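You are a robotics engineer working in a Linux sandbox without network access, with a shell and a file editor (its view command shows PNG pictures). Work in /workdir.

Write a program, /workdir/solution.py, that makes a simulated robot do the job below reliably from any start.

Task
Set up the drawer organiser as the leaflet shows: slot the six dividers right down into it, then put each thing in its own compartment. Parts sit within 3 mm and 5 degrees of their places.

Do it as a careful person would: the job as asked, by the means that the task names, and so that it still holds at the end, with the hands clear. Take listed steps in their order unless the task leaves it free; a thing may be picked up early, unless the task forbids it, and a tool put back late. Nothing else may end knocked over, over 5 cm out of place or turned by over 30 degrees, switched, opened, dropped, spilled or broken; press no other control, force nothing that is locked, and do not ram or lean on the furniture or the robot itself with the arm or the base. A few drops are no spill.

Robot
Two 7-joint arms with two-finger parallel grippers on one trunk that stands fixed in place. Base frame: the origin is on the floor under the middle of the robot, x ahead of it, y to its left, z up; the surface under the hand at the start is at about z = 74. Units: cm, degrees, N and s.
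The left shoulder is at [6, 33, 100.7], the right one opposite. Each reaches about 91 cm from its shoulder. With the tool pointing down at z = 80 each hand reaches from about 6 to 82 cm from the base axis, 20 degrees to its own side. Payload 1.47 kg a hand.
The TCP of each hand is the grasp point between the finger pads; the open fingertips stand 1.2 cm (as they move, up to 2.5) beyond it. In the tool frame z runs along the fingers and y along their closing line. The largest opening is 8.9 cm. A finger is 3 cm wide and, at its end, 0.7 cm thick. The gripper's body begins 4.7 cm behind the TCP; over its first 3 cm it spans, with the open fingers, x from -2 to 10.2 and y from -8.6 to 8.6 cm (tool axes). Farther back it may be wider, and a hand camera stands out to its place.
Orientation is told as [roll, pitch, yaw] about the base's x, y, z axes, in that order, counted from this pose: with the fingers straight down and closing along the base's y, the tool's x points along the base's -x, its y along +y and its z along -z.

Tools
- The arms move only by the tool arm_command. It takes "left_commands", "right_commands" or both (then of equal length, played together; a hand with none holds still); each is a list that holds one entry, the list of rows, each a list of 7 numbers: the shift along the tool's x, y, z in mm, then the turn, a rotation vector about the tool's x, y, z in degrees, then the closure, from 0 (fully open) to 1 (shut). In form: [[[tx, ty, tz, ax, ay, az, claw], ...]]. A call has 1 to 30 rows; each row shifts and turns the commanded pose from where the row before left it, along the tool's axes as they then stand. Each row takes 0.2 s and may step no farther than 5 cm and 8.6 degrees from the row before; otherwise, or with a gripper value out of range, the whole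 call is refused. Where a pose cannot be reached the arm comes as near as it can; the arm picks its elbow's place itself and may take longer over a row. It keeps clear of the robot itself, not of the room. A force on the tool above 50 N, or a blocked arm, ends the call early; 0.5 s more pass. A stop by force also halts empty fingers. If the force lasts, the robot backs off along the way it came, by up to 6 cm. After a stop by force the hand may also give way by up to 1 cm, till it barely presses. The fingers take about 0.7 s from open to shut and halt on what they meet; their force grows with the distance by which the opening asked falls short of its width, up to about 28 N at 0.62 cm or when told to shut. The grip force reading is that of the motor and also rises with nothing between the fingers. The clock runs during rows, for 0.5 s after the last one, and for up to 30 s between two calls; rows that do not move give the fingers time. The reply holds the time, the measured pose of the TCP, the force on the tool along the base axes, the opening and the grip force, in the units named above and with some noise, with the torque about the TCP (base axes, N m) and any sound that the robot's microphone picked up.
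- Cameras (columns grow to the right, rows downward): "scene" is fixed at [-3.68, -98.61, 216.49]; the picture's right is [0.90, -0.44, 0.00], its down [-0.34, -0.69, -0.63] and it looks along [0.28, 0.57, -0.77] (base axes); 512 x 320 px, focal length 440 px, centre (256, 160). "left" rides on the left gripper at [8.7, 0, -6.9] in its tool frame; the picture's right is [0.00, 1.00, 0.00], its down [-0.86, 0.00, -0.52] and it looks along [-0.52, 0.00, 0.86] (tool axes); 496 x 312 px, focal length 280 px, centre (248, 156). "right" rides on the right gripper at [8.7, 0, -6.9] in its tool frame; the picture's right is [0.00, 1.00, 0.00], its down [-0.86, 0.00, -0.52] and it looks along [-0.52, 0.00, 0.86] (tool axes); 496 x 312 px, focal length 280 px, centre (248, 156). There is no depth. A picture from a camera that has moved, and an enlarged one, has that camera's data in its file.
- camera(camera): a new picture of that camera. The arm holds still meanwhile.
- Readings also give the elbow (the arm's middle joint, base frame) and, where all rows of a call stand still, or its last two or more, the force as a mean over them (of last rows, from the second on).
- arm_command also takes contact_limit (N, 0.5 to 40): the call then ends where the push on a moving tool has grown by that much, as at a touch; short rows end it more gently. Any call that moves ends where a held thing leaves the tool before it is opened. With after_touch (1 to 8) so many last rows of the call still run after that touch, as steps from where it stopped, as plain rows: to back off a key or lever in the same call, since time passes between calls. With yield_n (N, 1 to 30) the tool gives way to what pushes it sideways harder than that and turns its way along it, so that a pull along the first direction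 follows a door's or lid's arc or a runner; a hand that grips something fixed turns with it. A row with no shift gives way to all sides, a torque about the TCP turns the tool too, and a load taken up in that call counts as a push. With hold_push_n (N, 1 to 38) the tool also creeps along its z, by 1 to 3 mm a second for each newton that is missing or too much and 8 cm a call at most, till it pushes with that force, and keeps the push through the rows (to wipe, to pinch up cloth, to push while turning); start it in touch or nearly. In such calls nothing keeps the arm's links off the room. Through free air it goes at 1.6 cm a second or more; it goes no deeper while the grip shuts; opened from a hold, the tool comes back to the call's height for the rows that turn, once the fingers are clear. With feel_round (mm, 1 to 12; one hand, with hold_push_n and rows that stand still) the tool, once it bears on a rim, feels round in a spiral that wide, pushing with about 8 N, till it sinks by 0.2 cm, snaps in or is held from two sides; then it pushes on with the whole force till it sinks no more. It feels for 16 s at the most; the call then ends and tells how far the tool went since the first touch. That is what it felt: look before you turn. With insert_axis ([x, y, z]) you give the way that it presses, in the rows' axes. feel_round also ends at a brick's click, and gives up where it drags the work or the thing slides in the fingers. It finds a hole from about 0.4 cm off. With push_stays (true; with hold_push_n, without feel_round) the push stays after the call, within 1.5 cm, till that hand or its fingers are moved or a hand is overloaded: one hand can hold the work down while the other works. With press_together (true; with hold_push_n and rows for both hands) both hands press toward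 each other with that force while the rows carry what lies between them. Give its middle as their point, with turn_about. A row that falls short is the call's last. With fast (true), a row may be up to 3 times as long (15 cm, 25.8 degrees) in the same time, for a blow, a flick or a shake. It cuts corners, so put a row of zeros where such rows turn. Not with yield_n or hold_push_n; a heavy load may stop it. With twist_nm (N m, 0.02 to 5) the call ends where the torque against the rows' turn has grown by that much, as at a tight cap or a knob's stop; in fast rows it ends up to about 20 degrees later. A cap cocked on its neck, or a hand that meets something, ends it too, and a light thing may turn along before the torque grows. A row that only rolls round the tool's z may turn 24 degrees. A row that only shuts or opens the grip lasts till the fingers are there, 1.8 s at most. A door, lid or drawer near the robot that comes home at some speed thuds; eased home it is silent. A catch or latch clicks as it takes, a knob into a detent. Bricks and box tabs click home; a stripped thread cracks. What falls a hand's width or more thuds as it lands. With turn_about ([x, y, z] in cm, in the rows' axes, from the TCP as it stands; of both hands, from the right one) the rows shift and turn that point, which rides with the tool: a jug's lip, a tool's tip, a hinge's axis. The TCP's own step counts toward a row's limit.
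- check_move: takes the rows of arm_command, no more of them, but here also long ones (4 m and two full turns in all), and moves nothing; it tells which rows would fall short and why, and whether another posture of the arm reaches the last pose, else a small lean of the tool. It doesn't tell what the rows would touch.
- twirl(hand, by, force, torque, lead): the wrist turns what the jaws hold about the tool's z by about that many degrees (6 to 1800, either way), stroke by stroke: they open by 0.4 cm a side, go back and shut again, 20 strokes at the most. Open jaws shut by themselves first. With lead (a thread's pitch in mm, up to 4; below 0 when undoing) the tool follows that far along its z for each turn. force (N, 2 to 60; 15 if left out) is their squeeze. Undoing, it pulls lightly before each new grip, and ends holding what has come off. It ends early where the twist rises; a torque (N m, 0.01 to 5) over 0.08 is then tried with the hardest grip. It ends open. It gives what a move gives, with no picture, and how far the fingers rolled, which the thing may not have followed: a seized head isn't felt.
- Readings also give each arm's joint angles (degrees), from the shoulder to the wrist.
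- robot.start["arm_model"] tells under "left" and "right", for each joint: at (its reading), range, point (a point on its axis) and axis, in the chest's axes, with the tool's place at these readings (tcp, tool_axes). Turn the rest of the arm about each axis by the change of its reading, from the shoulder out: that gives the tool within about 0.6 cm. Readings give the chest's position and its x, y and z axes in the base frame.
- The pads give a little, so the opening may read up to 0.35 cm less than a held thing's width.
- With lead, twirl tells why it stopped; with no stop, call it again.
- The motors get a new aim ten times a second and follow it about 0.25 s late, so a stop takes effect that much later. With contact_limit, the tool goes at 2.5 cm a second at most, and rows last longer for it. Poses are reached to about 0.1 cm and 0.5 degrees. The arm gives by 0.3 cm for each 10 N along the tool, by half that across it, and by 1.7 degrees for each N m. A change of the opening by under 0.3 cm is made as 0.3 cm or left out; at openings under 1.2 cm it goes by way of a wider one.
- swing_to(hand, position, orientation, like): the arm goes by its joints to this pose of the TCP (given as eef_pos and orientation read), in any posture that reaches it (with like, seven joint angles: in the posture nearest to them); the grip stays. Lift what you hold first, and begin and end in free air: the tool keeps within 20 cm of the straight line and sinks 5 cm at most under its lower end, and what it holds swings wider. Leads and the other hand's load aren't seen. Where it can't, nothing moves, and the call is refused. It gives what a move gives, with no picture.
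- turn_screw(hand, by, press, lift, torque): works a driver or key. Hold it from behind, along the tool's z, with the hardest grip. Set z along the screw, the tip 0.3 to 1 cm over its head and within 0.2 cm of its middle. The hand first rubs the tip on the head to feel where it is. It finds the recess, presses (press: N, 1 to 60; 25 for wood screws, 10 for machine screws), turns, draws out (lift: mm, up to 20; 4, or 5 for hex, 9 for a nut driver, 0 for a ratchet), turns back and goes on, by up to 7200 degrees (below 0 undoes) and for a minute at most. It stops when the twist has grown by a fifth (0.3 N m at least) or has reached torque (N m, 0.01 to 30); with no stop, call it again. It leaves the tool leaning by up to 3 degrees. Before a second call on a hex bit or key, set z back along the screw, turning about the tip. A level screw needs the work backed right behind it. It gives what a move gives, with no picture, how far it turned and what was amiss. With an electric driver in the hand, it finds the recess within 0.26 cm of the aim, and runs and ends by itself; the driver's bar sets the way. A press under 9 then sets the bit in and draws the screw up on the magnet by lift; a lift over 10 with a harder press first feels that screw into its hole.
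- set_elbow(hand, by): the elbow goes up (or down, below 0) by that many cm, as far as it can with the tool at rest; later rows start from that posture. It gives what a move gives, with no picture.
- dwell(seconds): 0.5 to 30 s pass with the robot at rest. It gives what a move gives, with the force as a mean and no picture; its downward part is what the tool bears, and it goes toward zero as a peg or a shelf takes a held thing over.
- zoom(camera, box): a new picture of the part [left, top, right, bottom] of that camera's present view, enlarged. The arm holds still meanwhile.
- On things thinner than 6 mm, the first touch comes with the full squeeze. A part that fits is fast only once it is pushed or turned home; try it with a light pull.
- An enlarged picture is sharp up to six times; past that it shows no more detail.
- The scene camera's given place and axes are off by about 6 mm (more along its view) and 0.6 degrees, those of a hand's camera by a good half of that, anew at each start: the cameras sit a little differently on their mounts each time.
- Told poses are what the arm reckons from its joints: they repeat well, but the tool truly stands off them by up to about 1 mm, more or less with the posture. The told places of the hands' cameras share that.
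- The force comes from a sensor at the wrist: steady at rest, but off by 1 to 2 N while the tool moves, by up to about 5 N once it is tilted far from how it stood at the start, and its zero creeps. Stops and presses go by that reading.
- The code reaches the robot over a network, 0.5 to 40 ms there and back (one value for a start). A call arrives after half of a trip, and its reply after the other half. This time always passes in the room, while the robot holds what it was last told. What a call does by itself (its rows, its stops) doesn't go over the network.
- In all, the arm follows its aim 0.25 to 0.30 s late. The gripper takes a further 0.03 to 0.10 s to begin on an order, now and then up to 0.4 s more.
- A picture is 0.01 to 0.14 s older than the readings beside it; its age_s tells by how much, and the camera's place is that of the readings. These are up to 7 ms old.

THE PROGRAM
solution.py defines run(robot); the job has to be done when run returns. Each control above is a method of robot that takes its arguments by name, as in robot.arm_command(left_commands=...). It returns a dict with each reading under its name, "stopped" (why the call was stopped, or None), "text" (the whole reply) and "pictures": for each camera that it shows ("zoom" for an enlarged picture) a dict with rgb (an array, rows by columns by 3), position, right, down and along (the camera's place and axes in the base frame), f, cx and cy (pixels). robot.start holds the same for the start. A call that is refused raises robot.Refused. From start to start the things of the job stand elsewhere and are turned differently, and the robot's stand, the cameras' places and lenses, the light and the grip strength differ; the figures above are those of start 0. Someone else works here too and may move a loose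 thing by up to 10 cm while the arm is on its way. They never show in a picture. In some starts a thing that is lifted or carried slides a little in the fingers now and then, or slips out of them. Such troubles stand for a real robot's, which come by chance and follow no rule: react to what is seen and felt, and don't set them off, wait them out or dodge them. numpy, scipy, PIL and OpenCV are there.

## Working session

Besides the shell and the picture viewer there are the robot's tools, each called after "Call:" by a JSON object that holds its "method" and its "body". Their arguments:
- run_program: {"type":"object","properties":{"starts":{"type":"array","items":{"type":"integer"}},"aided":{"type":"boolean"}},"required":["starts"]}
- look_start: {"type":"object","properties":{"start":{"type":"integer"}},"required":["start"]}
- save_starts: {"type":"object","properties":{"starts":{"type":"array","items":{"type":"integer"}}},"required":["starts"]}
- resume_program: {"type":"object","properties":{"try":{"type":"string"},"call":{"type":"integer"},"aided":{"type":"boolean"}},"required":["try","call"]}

Start 0 reads:
t: 0.0
left_eef_pos: [58.79, 28.13, 100.82]
left_orientation: [0.0, -0.1, 0.1]
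left_contact_force: [0.0, 0.0, 0.0]
left_moment: [0.0, 0.0, 0.0]
left_width: 8.87
left_grasp_force: 0.0
left_joint angles: [122.2, -33.6, -98.4, 95.6, -33.7, 80.7, -151.6]
left_elbow: [19.4, 44.51, 124.7]
right_eef_pos: [43.38, -16.19, 107.32]
right_orientation: [0.0, -0.1, 0.0]
right_contact_force: [0.0, 0.0, 0.0]
right_moment: [0.0, 0.0, 0.0]
right_width: 8.87
right_grasp_force: 0.1
right_joint angles: [85.1, -23.2, -49.8, 113.0, -17.7, 82.7, -140.0]
right_elbow: [9.3, -41.68, 128.99]
chest position: [0.0, -0.02, 100.7]
chest axes: [[1.0, 0.0004, 0.0], [-0.0004, 1.0, 0.0], [0.0, 0.0, 1.0]]
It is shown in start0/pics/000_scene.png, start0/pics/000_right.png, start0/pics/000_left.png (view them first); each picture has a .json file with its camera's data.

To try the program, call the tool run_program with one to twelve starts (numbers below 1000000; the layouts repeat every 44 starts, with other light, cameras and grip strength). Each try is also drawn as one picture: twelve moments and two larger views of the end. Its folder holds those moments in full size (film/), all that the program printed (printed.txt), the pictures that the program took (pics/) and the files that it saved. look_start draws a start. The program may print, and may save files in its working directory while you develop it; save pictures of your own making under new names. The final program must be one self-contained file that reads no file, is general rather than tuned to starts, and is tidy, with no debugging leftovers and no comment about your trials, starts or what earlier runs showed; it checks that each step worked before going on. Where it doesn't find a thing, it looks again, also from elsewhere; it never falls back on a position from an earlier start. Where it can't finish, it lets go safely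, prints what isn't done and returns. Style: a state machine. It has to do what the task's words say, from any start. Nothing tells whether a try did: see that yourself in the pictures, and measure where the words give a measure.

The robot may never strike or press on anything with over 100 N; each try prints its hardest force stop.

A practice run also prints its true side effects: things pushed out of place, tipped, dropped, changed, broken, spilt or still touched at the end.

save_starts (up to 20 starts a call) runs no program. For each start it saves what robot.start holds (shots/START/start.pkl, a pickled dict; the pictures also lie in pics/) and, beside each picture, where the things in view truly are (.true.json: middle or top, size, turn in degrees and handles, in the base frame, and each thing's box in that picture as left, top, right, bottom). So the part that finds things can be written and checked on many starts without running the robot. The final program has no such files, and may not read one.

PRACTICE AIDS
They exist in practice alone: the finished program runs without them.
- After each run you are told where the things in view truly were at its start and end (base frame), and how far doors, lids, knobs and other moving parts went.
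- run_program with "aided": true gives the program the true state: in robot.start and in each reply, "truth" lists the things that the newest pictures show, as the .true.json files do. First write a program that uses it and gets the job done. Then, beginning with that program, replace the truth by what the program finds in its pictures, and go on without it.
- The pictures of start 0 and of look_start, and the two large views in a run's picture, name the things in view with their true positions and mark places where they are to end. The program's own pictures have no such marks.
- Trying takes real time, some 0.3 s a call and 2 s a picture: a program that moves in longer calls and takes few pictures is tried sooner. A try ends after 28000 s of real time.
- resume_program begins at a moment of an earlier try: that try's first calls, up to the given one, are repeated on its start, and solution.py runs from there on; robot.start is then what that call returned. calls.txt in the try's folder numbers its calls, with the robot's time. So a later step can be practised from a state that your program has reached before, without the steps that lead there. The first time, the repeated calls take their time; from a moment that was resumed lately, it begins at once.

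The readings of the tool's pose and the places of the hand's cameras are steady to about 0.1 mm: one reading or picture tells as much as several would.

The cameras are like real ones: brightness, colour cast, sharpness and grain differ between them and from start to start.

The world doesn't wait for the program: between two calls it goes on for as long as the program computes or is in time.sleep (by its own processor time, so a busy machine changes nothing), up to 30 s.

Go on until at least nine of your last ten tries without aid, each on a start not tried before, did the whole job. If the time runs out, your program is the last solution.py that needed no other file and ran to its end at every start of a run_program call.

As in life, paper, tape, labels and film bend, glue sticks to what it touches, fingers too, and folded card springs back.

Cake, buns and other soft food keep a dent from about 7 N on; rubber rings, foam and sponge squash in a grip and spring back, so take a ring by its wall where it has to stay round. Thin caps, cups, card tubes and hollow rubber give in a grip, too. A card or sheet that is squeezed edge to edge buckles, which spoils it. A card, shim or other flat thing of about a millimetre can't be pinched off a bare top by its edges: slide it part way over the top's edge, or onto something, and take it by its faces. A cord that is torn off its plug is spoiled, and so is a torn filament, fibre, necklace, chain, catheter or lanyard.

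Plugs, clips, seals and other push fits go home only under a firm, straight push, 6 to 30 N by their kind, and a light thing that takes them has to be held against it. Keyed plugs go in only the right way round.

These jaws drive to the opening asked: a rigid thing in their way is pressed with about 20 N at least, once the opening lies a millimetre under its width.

```bash
cd /workdir; ls -laR . | head -50; cat start0/pics/*.json; nproc; free -g; python3 -V
```

```text
.:
total 16
drwxr-xr-x  4 agent agent 4096 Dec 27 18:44 .
drwxr-xr-x 22 root  root  4096 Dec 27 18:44 ..
drwxr-xr-x  2 agent agent 4096 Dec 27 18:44 pics
drwxr-xr-x  3 agent agent 4096 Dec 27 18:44 start0

./pics:
total 8
drwxr-xr-x 2 agent agent 4096 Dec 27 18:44 .
drwxr-xr-x 4 agent agent 4096 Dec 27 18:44 ..

./start0:
total 12
drwxr-xr-x 3 agent agent 4096 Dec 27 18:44 .
drwxr-xr-x 4 agent agent 4096 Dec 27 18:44 ..
drwxr-xr-x 2 agent agent 4096 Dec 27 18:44 pics

./start0/pics:
total 724
drwxr-xr-x 2 agent agent   4096 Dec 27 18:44 .
drwxr-xr-x 3 agent agent   4096 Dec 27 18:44 ..
-rw-r--r-- 1 agent agent    194 Jan  1  1970 000_left.json
-rw-r--r-- 1 agent agent 207815 Jan  1  1970 000_left.png
-rw-r--r-- 1 agent agent    195 Jan  1  1970 000_right.json
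-rw-r--r-- 1 agent agent 214270 Jan  1  1970 000_right.png
-rw-r--r-- 1 agent agent    197 Jan  1  1970 000_scene.json
-rw-r--r-- 1 agent agent 291022 Jan  1  1970 000_scene.png
{"position": [50.13, 28.12, 107.81], "right": [-0.0031, 1.0, -0.0002], "down": [0.8553, 0.0028, 0.5183], "along": [0.5183, 0.0014, -0.8553], "f": 279.9, "cx": 248.0, "cy": 156.0, "age_s": 0.028}{"position": [34.65, -16.17, 114.21], "right": [-0.0015, 1.0, -0.0001], "down": [0.8548, 0.0013, 0.5191], "along": [0.5191, 0.0006, -0.8548], "f": 279.9, "cx": 248.0, "cy": 156.0, "age_s": 0.044}{"position": [-3.68, -98.61, 216.49], "right": [0.8961, -0.4439, 0.0], "down": [-0.3436, -0.6934, -0.6333], "along": [0.2812, 0.5675, -0.7739], "f": 439.6, "cx": 256.0, "cy": 160.0, "age_s": 0.022}2
               total        used        free      shared  buff/cache   available
Mem:               3           0           3           0           0           3
Swap:              0           0           0
Python 3.13.15
```

View /workdir/start0/pics/000_scene.png

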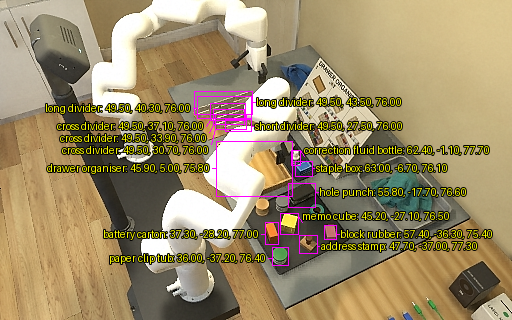

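View /workdir/start0/pics/000_right.png

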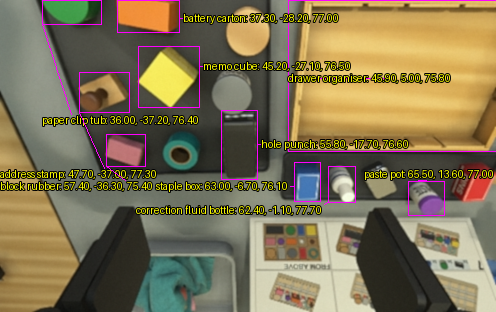

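View /workdir/start0/pics/000_left.png

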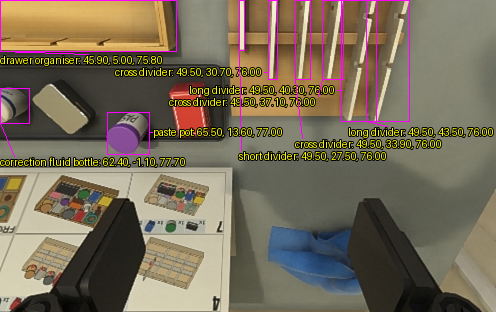

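Call:
{"method": "save_starts", "body": {"starts": [0,1,2,3,4,5,6,7,8,9,10,11,12,13,14,15,16,17,18,19]}}

```text
shots/0: start.pkl, pics/000_scene.true.json, pics/000_right.true.json, pics/000_left.true.json
shots/1: start.pkl, pics/000_scene.true.json, pics/000_right.true.json, pics/000_left.true.json
shots/2: start.pkl, pics/000_scene.true.json, pics/000_right.true.json, pics/000_left.true.json
shots/3: start.pkl, pics/000_scene.true.json, pics/000_right.true.json, pics/000_left.true.json
shots/4: start.pkl, pics/000_scene.true.json, pics/000_right.true.json, pics/000_left.true.json
shots/5: start.pkl, pics/000_scene.true.json, pics/000_right.true.json, pics/000_left.true.json
shots/6: start.pkl, pics/000_scene.true.json, pics/000_right.true.json, pics/000_left.true.json
shots/7: start.pkl, pics/000_scene.true.json, pics/000_right.true.json, pics/000_left.true.json
shots/8: start.pkl, pics/000_scene.true.json, pics/000_right.true.json, pics/000_left.true.json
shots/9: start.pkl, pics/000_scene.true.json, pics/000_right.true.json, pics/000_left.true.json
shots/10: start.pkl, pics/000_scene.true.json, pics/000_right.true.json, pics/000_left.true.json
shots/11: start.pkl, pics/000_scene.true.json, pics/000_right.true.json, pics/000_left.true.json
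shots/12: start.pkl, pics/000_scene.true.json, pics/000_right.true.json, pics/000_left.true.json
shots/13: start.pkl, pics/000_scene.true.json, pics/000_right.true.json, pics/000_left.true.json
shots/14: start.pkl, pics/000_scene.true.json, pics/000_right.true.json, pics/000_left.true.json
shots/15: start.pkl, pics/000_scene.true.json, pics/000_right.true.json, pics/000_left.true.json
shots/16: start.pkl, pics/000_scene.true.json, pics/000_right.true.json, pics/000_left.true.json
shots/17: start.pkl, pics/000_scene.true.json, pics/000_right.true.json, pics/000_left.true.json
shots/18: start.pkl, pics/000_scene.true.json, pics/000_right.true.json, pics/000_left.true.json
shots/19: start.pkl, pics/000_scene.true.json, pics/000_right.true.json, pics/000_left.true.json
```

Call:
{"method": "look_start", "body": {"start": 1}}

```text
t: 0.0
left_eef_pos: [45.47, 27.98, 101.61]
left_orientation: [0.0, 0.1, 0.0]
left_contact_force: [0.0, 0.0, 0.0]
left_moment: [0.0, 0.0, 0.0]
left_width: 8.88
left_grasp_force: 0.0
left_joint angles: [67.2, -26.0, -50.7, 123.7, -20.6, 74.6, -154.7]
left_elbow: [5.9, 43.71, 128.51]
right_eef_pos: [38.62, -6.6, 107.15]
right_orientation: [0.0, 0.0, 0.0]
right_contact_force: [0.0, 0.0, 0.0]
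right_moment: [0.0, 0.0, 0.0]
right_width: 8.88
right_grasp_force: 0.1
right_joint angles: [37.9, -11.6, 0.9, 112.1, 0.2, 79.5, -141.2]
right_elbow: [5.39, -33.4, 130.5]
chest position: [0.0, -0.0, 100.71]
chest axes: [[1.0, 0.0004, 0.0], [-0.0004, 1.0, 0.0], [0.0, 0.0, 1.0]]
pictures: runs/002_start1/pics/000_scene.png, runs/002_start1/pics/000_right.png, runs/002_start1/pics/000_left.png
```

```bash
cd /workdir; ls shots/0 shots/0/pics; cat shots/0/pics/000_scene.true.json; echo; python3 -c "
import pickle
d=pickle.load(open('shots/0/start.pkl','rb'))
for k,v in d.items():
    if k!='pictures': print(k,repr(v))
for k,v in d['pictures'].items(): print(k,{a:(b if a!='rgb' else b.shape) for a,b in v.items()})
"; pip list 2>/dev/null
```

```text
shots/0:
pics
start.pkl

shots/0/pics:
000_left.json
000_left.png
000_left.true.json
000_right.json
000_right.png
000_right.true.json
000_scene.json
000_scene.png
000_scene.true.json
{"time_s": 0.0, "things": [{"name": "drawer organiser", "centre": [45.9, 5.0, 75.8], "size": [30.0, 20.0, 3.6], "yaw": -90.0, "tilt": 0, "foot_top_z": [74.0, 77.6], "box": [216, 141, 292, 196]}, {"name": "long divider", "centre": [49.5, 43.5, 76.0], "size": [28.9, 0.4, 2.8], "yaw": 0.0, "tilt": 0, "foot_top_z": [74.6, 77.4], "box": [194, 91, 252, 114]}, {"name": "long divider", "centre": [49.5, 40.3, 76.0], "size": [28.9, 0.4, 2.8], "yaw": 0.0, "tilt": 0, "foot_top_z": [74.6, 77.4], "box": [197, 96, 251, 118]}, {"name": "cross divider", "centre": [49.5, 37.1, 76.0], "size": [18.9, 0.4, 2.8], "yaw": 0.0, "tilt": 0, "foot_top_z": [74.6, 77.4], "box": [210, 103, 245, 120]}, {"name": "cross divider", "centre": [49.5, 33.9, 76.0], "size": [18.9, 0.4, 2.8], "yaw": 0.0, "tilt": 0, "foot_top_z": [74.6, 77.4], "box": [213, 109, 244, 124]}, {"name": "cross divider",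 "centre": [49.5, 30.7, 76.0], "size": [18.9, 0.4, 2.8], "yaw": 0.0, "tilt": 0, "foot_top_z": [74.6, 77.4], "box": [215, 114, 246, 129]}, {"name": "short divider", "centre": [49.5, 27.5, 76.0], "size": [12.8, 0.4, 2.8], "yaw": 0.0, "tilt": 0, "foot_top_z": [74.6, 77.4], "box": [225, 119, 251, 131]}, {"name": "memo cube", "centre": [45.2, -27.1, 76.5], "size": [5.1, 5.1, 4.2], "yaw": 46.0, "tilt": 0, "foot_top_z": [74.4, 78.6], "box": [280, 213, 298, 234]}, {"name": "staple box", "centre": [63.0, -6.7, 76.1], "size": [3.6, 5.6, 3.4], "yaw": -87.0, "tilt": 0, "foot_top_z": [74.4, 77.8], "box": [295, 161, 312, 176]}, {"name": "paper clip tub", "centre": [36.0, -37.2, 76.4], "size": [5.2, 5.2, 4.0], "yaw": -12.0, "tilt": 0, "foot_top_z": [74.4, 78.4], "box": [272, 247, 288, 265]}, {"name": "hole punch", "centre": [55.8, -17.7, 76.6], "size": [9.8, 5.0, 4.4], "yaw": 2.0, "tilt": 0, "foot_top_z": [74.4, 78.8], "box": [288, 183, 315, 207]}, {"name": "address stamp", "centre": [47.7, -37.0, 77.3], "size": [5.2, 3.8, 5.8], "yaw": -68.0, "tilt": 0, "foot_top_z": [74.4, 80.2], "box": [299, 235, 317, 253]}, {"name": "correction fluid bottle", "centre": [62.4, -1.1, 77.7], "size": [3.2, 3.2, 6.6], "yaw": -57.0, "tilt": 0, "foot_top_z": [74.4, 81.0], "box": [291, 150, 300, 165]}, {"name": "battery carton", "centre": [37.3, -28.2, 77.0], "size": [5.6, 3.0, 5.2], "yaw": -100.0, "tilt": 0, "foot_top_z": [74.4, 79.6], "box": [265, 222, 278, 244]}, {"name": "paste pot", "centre": [65.5, 13.6, 77.0], "size": [3.6, 3.6, 5.2], "yaw": -74.0, "tilt": 0, "foot_top_z": [74.4, 79.6]}, {"name": "block rubber", "centre": [57.4, -36.3, 75.4], "size": [5.2, 3.6, 2.0], "yaw": -113.0, "tilt": 0, "foot_top_z": [74.4, 76.4], "box": [324, 225, 336, 239]}]}
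stopped None
text 't: 0.0\nleft_eef_pos: [58.79, 28.13, 100.82]\nleft_orientation: [0.0, -0.1, 0.1]\nleft_contact_force: [0.0, 0.0, 0.0]\nleft_moment: [0.0, 0.0, 0.0]\nleft_width: 8.87\nleft_grasp_force: 0.0\nleft_joint angles: [122.2, -33.6, -98.4, 95.6, -33.7, 80.7, -151.6]\nleft_elbow: [19.4, 44.51, 124.7]\nright_eef_pos: [43.38, -16.19, 107.32]\nright_orientation: [0.0, -0.1, 0.0]\nright_contact_force: [0.0, 0.0, 0.0]\nright_moment: [0.0, 0.0, 0.0]\nright_width: 8.87\nright_grasp_force: 0.1\nright_joint angles: [85.1, -23.2, -49.8, 113.0, -17.7, 82.7, -140.0]\nright_elbow: [9.3, -41.68, 128.99]\nchest position: [0.0, -0.02, 100.7]\nchest axes: [[1.0, 0.0004, 0.0], [-0.0004, 1.0, 0.0], [0.0, 0.0, 1.0]]'
t 0.0
left_eef_pos [58.79, 28.13, 100.82]
left_orientation [0.0, -0.1, 0.1]
left_contact_force [0.0, 0.0, 0.0]
left_moment [0.0, 0.0, 0.0]
left_width 8.87
left_grasp_force 0.0
left_joint angles [122.2, -33.6, -98.4, 95.6, -33.7, 80.7, -151.6]
left_elbow [19.4, 44.51, 124.7]
right_eef_pos [43.38, -16.19, 107.32]
right_orientation [0.0, -0.1, 0.0]
right_contact_force [0.0, 0.0, 0.0]
right_moment [0.0, 0.0, 0.0]
right_width 8.87
right_grasp_force 0.1
right_joint angles [85.1, -23.2, -49.8, 113.0, -17.7, 82.7, -140.0]
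right_elbow [9.3, -41.68, 128.99]
chest position [0.0, -0.02, 100.7]
chest axes [[1.0, 0.0004, 0.0], [-0.0004, 1.0, 0.0], [0.0, 0.0, 1.0]]
arm_model {'left': {'at': [122.22, -33.62, -98.37, 95.58, -33.71, 80.66, -151.56], 'range': [[-175.0, 175.0], [-116.0, 118.0], [-175.0, 175.0], [-3.0, 181.0], [-175.0, 175.0], [-95.0, 178.0], [-175.0, 175.0]], 'point': [[6.0, 33.0, 0.0], [6.0, 33.0, 0.0], [14.65, 46.72, 24.4], [19.38, 44.49, 23.98], [52.09, 31.74, 24.82], [52.09, 31.74, 24.82], [58.79, 28.12, 15.12]], 'axis': [[0.0, 0.0, -1.0], [0.846, -0.5332, 0.0], [-0.2952, -0.4684, -0.8327], [0.3162, 0.7746, -0.5478], [-0.8686, 0.4686, 0.1612], [0.4748, 0.8801, 0.0], [-0.0009, 0.0005, 1.0]], 'slides': [False, False, False, False, False, False, False], 'tcp': [58.8, 28.11, 0.15], 'tool_axes': [[-1.0, -0.0017, -0.0009], [-0.0017, 1.0, -0.0005], [0.0009, -0.0005, -1.0]]}, 'right': {'at': [85.08, -23.16, -49.76, 113.04, -17.69, 82.69, -139.98], 'range': [[-175.0, 175.0], [-116.0, 118.0], [-175.0, 175.0], [-3.0, 181.0], [-175.0, 175.0], [-95.0, 178.0], [-175.0, 175.0]], 'point': [[6.0, -33.0, 0.0], [6.0, -33.0, 0.0], [5.01, -44.48, 26.94], [9.27, -41.72, 28.27], [37.52, -21.08, 31.28], [37.52, -21.08, 31.28], [43.36, -16.19, 21.59]], 'axis': [[0.0, 0.0, 1.0], [-0.9963, 0.0857, 0.0], [-0.0337, -0.3919, 0.9194], [-0.5834, 0.7546, 0.3002], [0.7599, 0.6377, -0.126], [-0.6429, 0.7659, -0.0013], [0.0018, -0.0001, -1.0]], 'slides': [False, False, False, False, False, False, False], 'tcp': [43.39, -16.19, 6.61], 'tool_axes': [[-1.0, 0.0001, -0.0018], [0.0001, 1.0, -0.0001], [0.0018, -0.0001, -1.0]]}}
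scene {'position': array([ -3.68, -98.61, 216.49]), 'right': array([ 0.8961, -0.4439,  0.    ]), 'down': array([-0.3436, -0.6934, -0.6333]), 'along': array([ 0.2812,  0.5675, -0.7739]), 'f': 439.6, 'cx': 256.0, 'cy': 160.0, 'age_s': 0.022, 'rgb': (320, 512, 3)}
right {'position': array([ 34.65, -16.17, 114.21]), 'right': array([-1.5e-03,  1.0e+00, -1.0e-04]), 'down': array([0.8548, 0.0013, 0.5191]), 'along': array([ 5.191e-01,  6.000e-04, -8.548e-01]), 'f': 279.9, 'cx': 248.0, 'cy': 156.0, 'age_s': 0.044, 'rgb': (312, 496, 3)}
left {'position': array([ 50.13,  28.12, 107.81]), 'right': array([-3.1e-03,  1.0e+00, -2.0e-04]), 'down': array([0.8553, 0.0028, 0.5183]), 'along': array([ 0.5183,  0.0014, -0.8553]), 'f': 279.9, 'cx': 248.0, 'cy': 156.0, 'age_s': 0.028, 'rgb': (312, 496, 3)}
```

View /workdir/runs/002_start1/pics/000_scene.png

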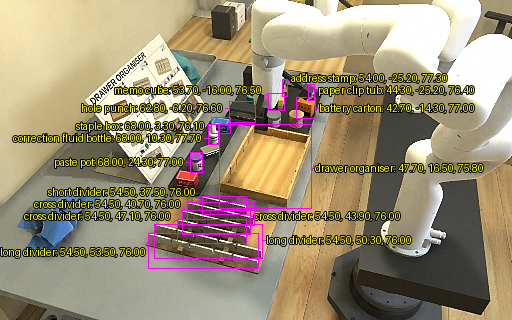

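View /workdir/runs/002_start1/pics/000_right.png

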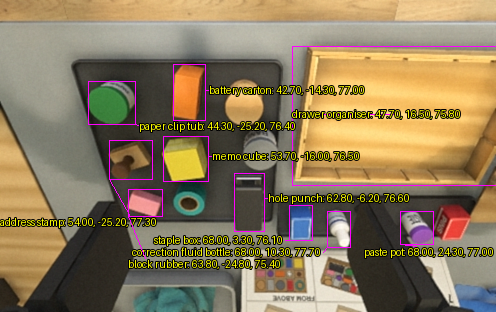

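```bash
cd /workdir; python3 -c "
import json,glob,pickle
for s in range(20):
    T={}
    print('== start',s)
    seen=set()
    for c in ['scene','right','left']:
        d=json.load(open(f'shots/{s}/pics/000_{c}.true.json'))
        for t in d['things']:
            key=(t['name'],tuple(t['centre']))
            if key in seen: continue
            seen.add(key)
            if s<4 or 'organ' in t['name'] or 'short' in t['name']: print('  ',c,t['name'],t['centre'],t['size'],t['yaw'],t['foot_top_z'], [k for k in t if k not in ('name','centre','size','yaw','tilt','foot_top_z','box')])
    d=pickle.load(open(f'shots/{s}/start.pkl','rb'))
    print('  n',len(seen),d['left_eef_pos'],d['right_eef_pos'],d['pictures']['scene']['position'],d['pictures']['left']['f'],d['pictures']['right']['f'],d['chest position'])
"
python3 - <<'E'
from PIL import Image
import pickle
ims=[]
W=Image.new('RGB',(512*4,320*5))
for s in range(20):
    d=pickle.load(open(f'/workdir/shots/{s}/start.pkl','rb'))
    W.paste(Image.fromarray(d['pictures']['scene']['rgb']),((s%4)*512,(s//4)*320))
W.save('/workdir/pics/scenes.png')
W=Image.new('RGB',(512*4,320*5))
for s in range(20):
    d=pickle.load(open(f'/workdir/shots/{s}/start.pkl','rb'))
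    W.paste(Image.fromarray(d['pictures']['right']['rgb']),((s%4)*512,(s//4)*320))
W.save('/workdir/pics/rights.png')
E
```

```text
== start 0
   scene drawer organiser [45.9, 5.0, 75.8] [30.0, 20.0, 3.6] -90.0 [74.0, 77.6] []
   scene long divider [49.5, 43.5, 76.0] [28.9, 0.4, 2.8] 0.0 [74.6, 77.4] []
   scene long divider [49.5, 40.3, 76.0] [28.9, 0.4, 2.8] 0.0 [74.6, 77.4] []
   scene cross divider [49.5, 37.1, 76.0] [18.9, 0.4, 2.8] 0.0 [74.6, 77.4] []
   scene cross divider [49.5, 33.9, 76.0] [18.9, 0.4, 2.8] 0.0 [74.6, 77.4] []
   scene cross divider [49.5, 30.7, 76.0] [18.9, 0.4, 2.8] 0.0 [74.6, 77.4] []
   scene short divider [49.5, 27.5, 76.0] [12.8, 0.4, 2.8] 0.0 [74.6, 77.4] []
   scene memo cube [45.2, -27.1, 76.5] [5.1, 5.1, 4.2] 46.0 [74.4, 78.6] []
   scene staple box [63.0, -6.7, 76.1] [3.6, 5.6, 3.4] -87.0 [74.4, 77.8] []
   scene paper clip tub [36.0, -37.2, 76.4] [5.2, 5.2, 4.0] -12.0 [74.4, 78.4] []
   scene hole punch [55.8, -17.7, 76.6] [9.8, 5.0, 4.4] 2.0 [74.4, 78.8] []
   scene address stamp [47.7, -37.0, 77.3] [5.2, 3.8, 5.8] -68.0 [74.4, 80.2] []
   scene correction fluid bottle [62.4, -1.1, 77.7] [3.2, 3.2, 6.6] -57.0 [74.4, 81.0] []
   scene battery carton [37.3, -28.2, 77.0] [5.6, 3.0, 5.2] -100.0 [74.4, 79.6] []
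   scene paste pot [65.5, 13.6, 77.0] [3.6, 3.6, 5.2] -74.0 [74.4, 79.6] []
   scene block rubber [57.4, -36.3, 75.4] [5.2, 3.6, 2.0] -113.0 [74.4, 76.4] []
  n 16 [58.79, 28.13, 100.82] [43.38, -16.19, 107.32] [ -3.68 -98.61 216.49] 279.9 279.9 [0.0, -0.02, 100.7]
== start 1
   scene drawer organiser [47.7, 16.5, 75.8] [30.0, 20.0, 3.6] -91.0 [74.0, 77.6] []
   scene long divider [54.5, 53.5, 76.0] [28.9, 0.4, 2.8] 0.0 [74.6, 77.4] []
   scene long divider [54.5, 50.3, 76.0] [28.9, 0.4, 2.8] 0.0 [74.6, 77.4] []
   scene cross divider [54.5, 47.1, 76.0] [18.9, 0.4, 2.8] 0.0 [74.6, 77.4] []
   scene cross divider [54.5, 43.9, 76.0] [18.9, 0.4, 2.8] 0.0 [74.6, 77.4] []
   scene cross divider [54.5, 40.7, 76.0] [18.9, 0.4, 2.8] 0.0 [74.6, 77.4] []
   scene short divider [54.5, 37.5, 76.0] [12.8, 0.4, 2.8] 0.0 [74.6, 77.4] []
   scene memo cube [53.7, -16.0, 76.5] [5.1, 5.1, 4.2] -81.0 [74.4, 78.6] []
   scene staple box [68.0, 3.3, 76.1] [3.6, 5.6, 3.4] -87.0 [74.4, 77.8] []
   scene paper clip tub [44.3, -25.2, 76.4] [5.2, 5.2, 4.0] -90.0 [74.4, 78.4] []
   scene hole punch [62.8, -6.2, 76.6] [9.8, 5.0, 4.4] 0.0 [74.4, 78.8] []
   scene address stamp [54.0, -25.2, 77.3] [5.2, 3.8, 5.8] -70.0 [74.4, 80.2] []
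   scene correction fluid bottle [68.0, 10.3, 77.7] [3.2, 3.2, 6.6] -90.0 [74.4, 81.0] []
   scene battery carton [42.7, -14.3, 77.0] [5.6, 3.0, 5.2] 169.0 [74.4, 79.6] []
   scene paste pot [68.0, 24.3, 77.0] [3.6, 3.6, 5.2] -90.0 [74.4, 79.6] []
   scene block rubber [63.8, -24.8, 75.4] [5.2, 3.6, 2.0] -115.0 [74.4, 76.4] []
  n 16 [45.47, 27.98, 101.61] [38.62, -6.6, 107.15] [ 22.09 114.28 163.1 ] 279.9 279.9 [0.0, -0.0, 100.71]
== start 2
   scene drawer organiser [52.0, 4.4, 75.8] [30.0, 20.0, 3.6] -90.0 [74.0, 77.6] []
   scene long divider [59.5, 38.5, 76.0] [28.9, 0.4, 2.8] 0.0 [74.6, 77.4] []
   scene long divider [59.5, 35.3, 76.0] [28.9, 0.4, 2.8] 0.0 [74.6, 77.4] []
   scene cross divider [59.5, 32.1, 76.0] [18.9, 0.4, 2.8] 0.0 [74.6, 77.4] []
   scene cross divider [59.5, 28.9, 76.0] [18.9, 0.4, 2.8] 0.0 [74.6, 77.4] []
   scene cross divider [59.5, 25.7, 76.0] [18.9, 0.4, 2.8] 0.0 [74.6, 77.4] []
   scene short divider [59.5, 22.5, 76.0] [12.8, 0.4, 2.8] 0.0 [74.6, 77.4] []
   scene memo cube [58.7, -31.0, 76.5] [5.1, 5.1, 4.2] -81.0 [74.4, 78.6] []
   scene staple box [73.0, -11.7, 76.1] [3.6, 5.6, 3.4] -87.0 [74.4, 77.8] []
   scene paper clip tub [49.3, -40.2, 76.4] [5.2, 5.2, 4.0] -90.0 [74.4, 78.4] []
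   scene hole punch [67.8, -21.2, 76.6] [9.8, 5.0, 4.4] 0.0 [74.4, 78.8] []
   scene address stamp [59.0, -40.2, 77.3] [5.2, 3.8, 5.8] -70.0 [74.4, 80.2] []
   scene correction fluid bottle [73.0, -4.7, 77.7] [3.2, 3.2, 6.6] -90.0 [74.4, 81.0] []
   scene battery carton [49.0, -31.0, 77.0] [5.6, 3.0, 5.2] -102.0 [74.4, 79.6] []
   scene paste pot [73.0, 9.3, 77.0] [3.6, 3.6, 5.2] -90.0 [74.4, 79.6] []
   scene block rubber [66.1, -41.1, 75.4] [5.2, 3.6, 2.0] -56.0 [74.4, 76.4] []
  n 16 [36.9, 13.17, 107.94] [40.83, -21.83, 108.17] [ 24.36  70.98 137.64] 279.9 279.9 [-0.01, 0.01, 100.7]
== start 3
   scene drawer organiser [52.8, 7.8, 75.8] [30.0, 20.0, 3.6] -87.0 [74.0, 77.6] []
   scene long divider [59.5, 43.5, 76.0] [28.9, 0.4, 2.8] 0.0 [74.6, 77.4] []
   scene long divider [59.5, 40.3, 76.0] [28.9, 0.4, 2.8] 0.0 [74.6, 77.4] []
   scene cross divider [59.5, 37.1, 76.0] [18.9, 0.4, 2.8] 0.0 [74.6, 77.4] []
   scene cross divider [59.5, 33.9, 76.0] [18.9, 0.4, 2.8] 0.0 [74.6, 77.4] []
   scene cross divider [59.5, 30.7, 76.0] [18.9, 0.4, 2.8] 0.0 [74.6, 77.4] []
   scene short divider [59.5, 27.5, 76.0] [12.8, 0.4, 2.8] 0.0 [74.6, 77.4] []
   scene memo cube [58.7, -26.0, 76.5] [5.1, 5.1, 4.2] -81.0 [74.4, 78.6] []
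   scene staple box [73.0, -6.7, 76.1] [3.6, 5.6, 3.4] -87.0 [74.4, 77.8] []
   scene paper clip tub [49.3, -35.2, 76.4] [5.2, 5.2, 4.0] -90.0 [74.4, 78.4] []
   scene hole punch [67.8, -16.2, 76.6] [9.8, 5.0, 4.4] 0.0 [74.4, 78.8] []
   scene address stamp [59.0, -35.2, 77.3] [5.2, 3.8, 5.8] -70.0 [74.4, 80.2] []
   scene correction fluid bottle [73.0, 0.3, 77.7] [3.2, 3.2, 6.6] -90.0 [74.4, 81.0] []
   scene battery carton [49.0, -26.0, 77.0] [5.6, 3.0, 5.2] -102.0 [74.4, 79.6] []
   scene paste pot [75.8, 14.9, 77.0] [3.6, 3.6, 5.2] -146.0 [74.4, 79.6] []
   scene block rubber [68.8, -34.8, 75.4] [5.2, 3.6, 2.0] -115.0 [74.4, 76.4] []
  n 16 [47.14, 25.2, 101.51] [41.39, -20.75, 106.48] [  0.7  -92.75 216.76] 279.9 279.9 [0.0, 0.0, 100.7]
== start 4
   scene drawer organiser [48.9, 18.0, 75.8] [30.0, 20.0, 3.6] -91.0 [74.0, 77.6] []
   scene short divider [54.9, 37.7, 76.0] [12.8, 0.4, 2.8] 0.0 [74.6, 77.4] []
  n 16 [36.89, 27.94, 109.17] [37.87, -9.96, 106.09] [ 27.6  -63.25 140.63] 279.9 279.9 [0.0, 0.02, 100.71]
== start 5
   scene drawer organiser [47.3, 13.1, 75.8] [30.0, 20.0, 3.6] -88.0 [74.0, 77.6] []
   scene short divider [54.5, 32.5, 76.0] [12.8, 0.4, 2.8] 0.0 [74.6, 77.4] []
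  n 16 [42.72, 17.8, 101.09] [43.4, -15.96, 101.43] [ 21.75  78.1  144.67] 279.9 279.9 [-0.0, -0.01, 100.69]
== start 6
   scene drawer organiser [42.9, 15.1, 75.8] [30.0, 20.0, 3.6] -93.0 [74.0, 77.6] []
   scene short divider [47.4, 38.4, 76.0] [12.8, 0.4, 2.8] -1.0 [74.6, 77.4] []
  n 16 [48.13, 30.87, 101.69] [44.59, -12.52, 105.29] [ 27.45   7.81 183.27] 279.9 279.9 [0.0, 0.0, 100.7]
== start 7
   scene drawer organiser [53.7, 11.7, 75.8] [30.0, 20.0, 3.6] -86.0 [74.0, 77.6] []
   scene short divider [59.5, 32.5, 76.0] [12.8, 0.4, 2.8] 0.0 [74.6, 77.4] []
  n 16 [39.13, 24.69, 104.54] [43.82, -14.91, 106.01] [ 16.24 105.43 163.78] 279.9 279.9 [-0.0, -0.0, 100.68]
== start 8
   scene drawer organiser [54.9, 13.4, 75.8] [30.0, 20.0, 3.6] -91.0 [74.0, 77.6] []
   scene short divider [59.5, 32.5, 76.0] [12.8, 0.4, 2.8] 0.0 [74.6, 77.4] []
  n 16 [35.72, 16.25, 109.15] [43.21, -16.6, 104.86] [ -2.3  -69.65 227.27] 279.9 279.9 [-0.0, 0.0, 100.7]
== start 9
   scene drawer organiser [52.7, 10.6, 75.8] [30.0, 20.0, 3.6] -89.0 [74.0, 77.6] []
   scene short divider [59.5, 32.5, 76.0] [12.8, 0.4, 2.8] 0.0 [74.6, 77.4] []
  n 16 [46.55, 21.99, 99.26] [44.14, -13.94, 102.2] [ 15.34 -95.51 153.43] 279.9 279.9 [0.02, 0.0, 100.7]
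== start 10
   scene drawer organiser [48.9, 10.3, 75.8] [30.0, 20.0, 3.6] -89.0 [74.0, 77.6] []
   scene short divider [54.5, 32.5, 76.0] [12.8, 0.4, 2.8] 0.0 [74.6, 77.4] []
  n 16 [41.53, 20.37, 105.86] [43.5, -15.61, 106.63] [-23.75 130.83 178.46] 279.9 279.9 [0.0, 0.02, 100.7]
== start 11
   scene drawer organiser [48.3, -4.3, 75.8] [30.0, 20.0, 3.6] 89.0 [74.0, 77.6] []
   scene short divider [53.7, 18.4, 76.0] [12.8, 0.4, 2.8] 2.0 [74.6, 77.4] []
  n 16 [45.7, 7.28, 101.79] [43.32, -31.29, 101.59] [ 28.03 -56.64 168.4 ] 279.9 279.9 [-0.02, 0.0, 100.71]
== start 12
   scene drawer organiser [54.3, -4.0, 75.8] [30.0, 20.0, 3.6] -83.0 [74.0, 77.6] []
   scene short divider [58.3, 17.9, 76.0] [12.8, 0.4, 2.8] 0.0 [74.6, 77.4] []
  n 16 [44.18, 13.82, 99.96] [44.75, -27.53, 98.48] [  0.43  90.72 215.73] 279.9 279.9 [0.0, 0.01, 100.69]
== start 13
   scene drawer organiser [55.3, 14.0, 75.8] [30.0, 20.0, 3.6] -94.0 [74.0, 77.6] []
   scene short divider [59.5, 37.5, 76.0] [12.8, 0.4, 2.8] 0.0 [74.6, 77.4] []
  n 16 [43.73, 22.82, 101.88] [44.59, -12.48, 102.42] [  9.37 -47.3  195.97] 279.9 279.9 [-0.01, 0.01, 100.7]
== start 14
   scene drawer organiser [44.2, 7.6, 75.8] [30.0, 20.0, 3.6] -91.0 [74.0, 77.6] []
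   scene short divider [47.3, 28.1, 76.0] [12.8, 0.4, 2.8] 2.0 [74.6, 77.4] []
  n 16 [40.83, 21.84, 109.14] [43.28, -16.46, 100.38] [ 25.   113.18 152.28] 279.9 279.9 [-0.01, 0.02, 100.71]
== start 15
   scene drawer organiser [51.6, 6.0, 75.8] [30.0, 20.0, 3.6] -90.0 [74.0, 77.6] []
   scene short divider [59.0, 28.1, 76.0] [12.8, 0.4, 2.8] -2.0 [74.6, 77.4] []
  n 16 [43.95, 14.62, 101.59] [42.71, -17.8, 107.22] [ 34.49 -72.83 139.31] 279.9 279.9 [-0.01, -0.01, 100.69]
== start 16
   scene drawer organiser [44.6, 7.8, 75.8] [30.0, 20.0, 3.6] -91.0 [74.0, 77.6] []
   scene short divider [49.6, 28.4, 76.0] [12.8, 0.4, 2.8] 1.0 [74.6, 77.4] []
  n 16 [40.84, 21.78, 108.56] [50.51, -27.1, 98.64] [  9.92  71.31 141.49] 279.9 279.9 [0.01, 0.0, 100.7]
== start 17
   scene drawer organiser [38.7, 5.6, 75.8] [30.0, 20.0, 3.6] -88.0 [74.0, 77.6] []
   scene short divider [43.9, 28.1, 76.0] [12.8, 0.4, 2.8] 2.0 [74.6, 77.4] []
  n 16 [41.6, 20.39, 103.27] [37.24, -12.09, 107.51] [  7.67  -1.48 177.77] 279.9 279.9 [0.02, 0.0, 100.7]
== start 18
   scene drawer organiser [49.9, 5.8, 75.8] [30.0, 20.0, 3.6] -93.0 [74.0, 77.6] []
   scene short divider [54.5, 27.5, 76.0] [12.8, 0.4, 2.8] 0.0 [74.6, 77.4] []
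  n 16 [43.61, 15.62, 103.78] [40.71, -22.07, 108.95] [  7.35 -68.87 186.48] 279.9 279.9 [-0.0, -0.01, 100.71]
== start 19
   scene drawer organiser [40.0, 14.0, 75.8] [30.0, 20.0, 3.6] -92.0 [74.0, 77.6] []
   scene short divider [44.5, 32.5, 76.0] [12.8, 0.4, 2.8] 0.0 [74.6, 77.4] []
  n 16 [38.98, 25.0, 109.13] [48.6, -10.39, 104.87] [  8.5   76.74 143.49] 279.9 279.9 [-0.02, 0.0, 100.7]
```

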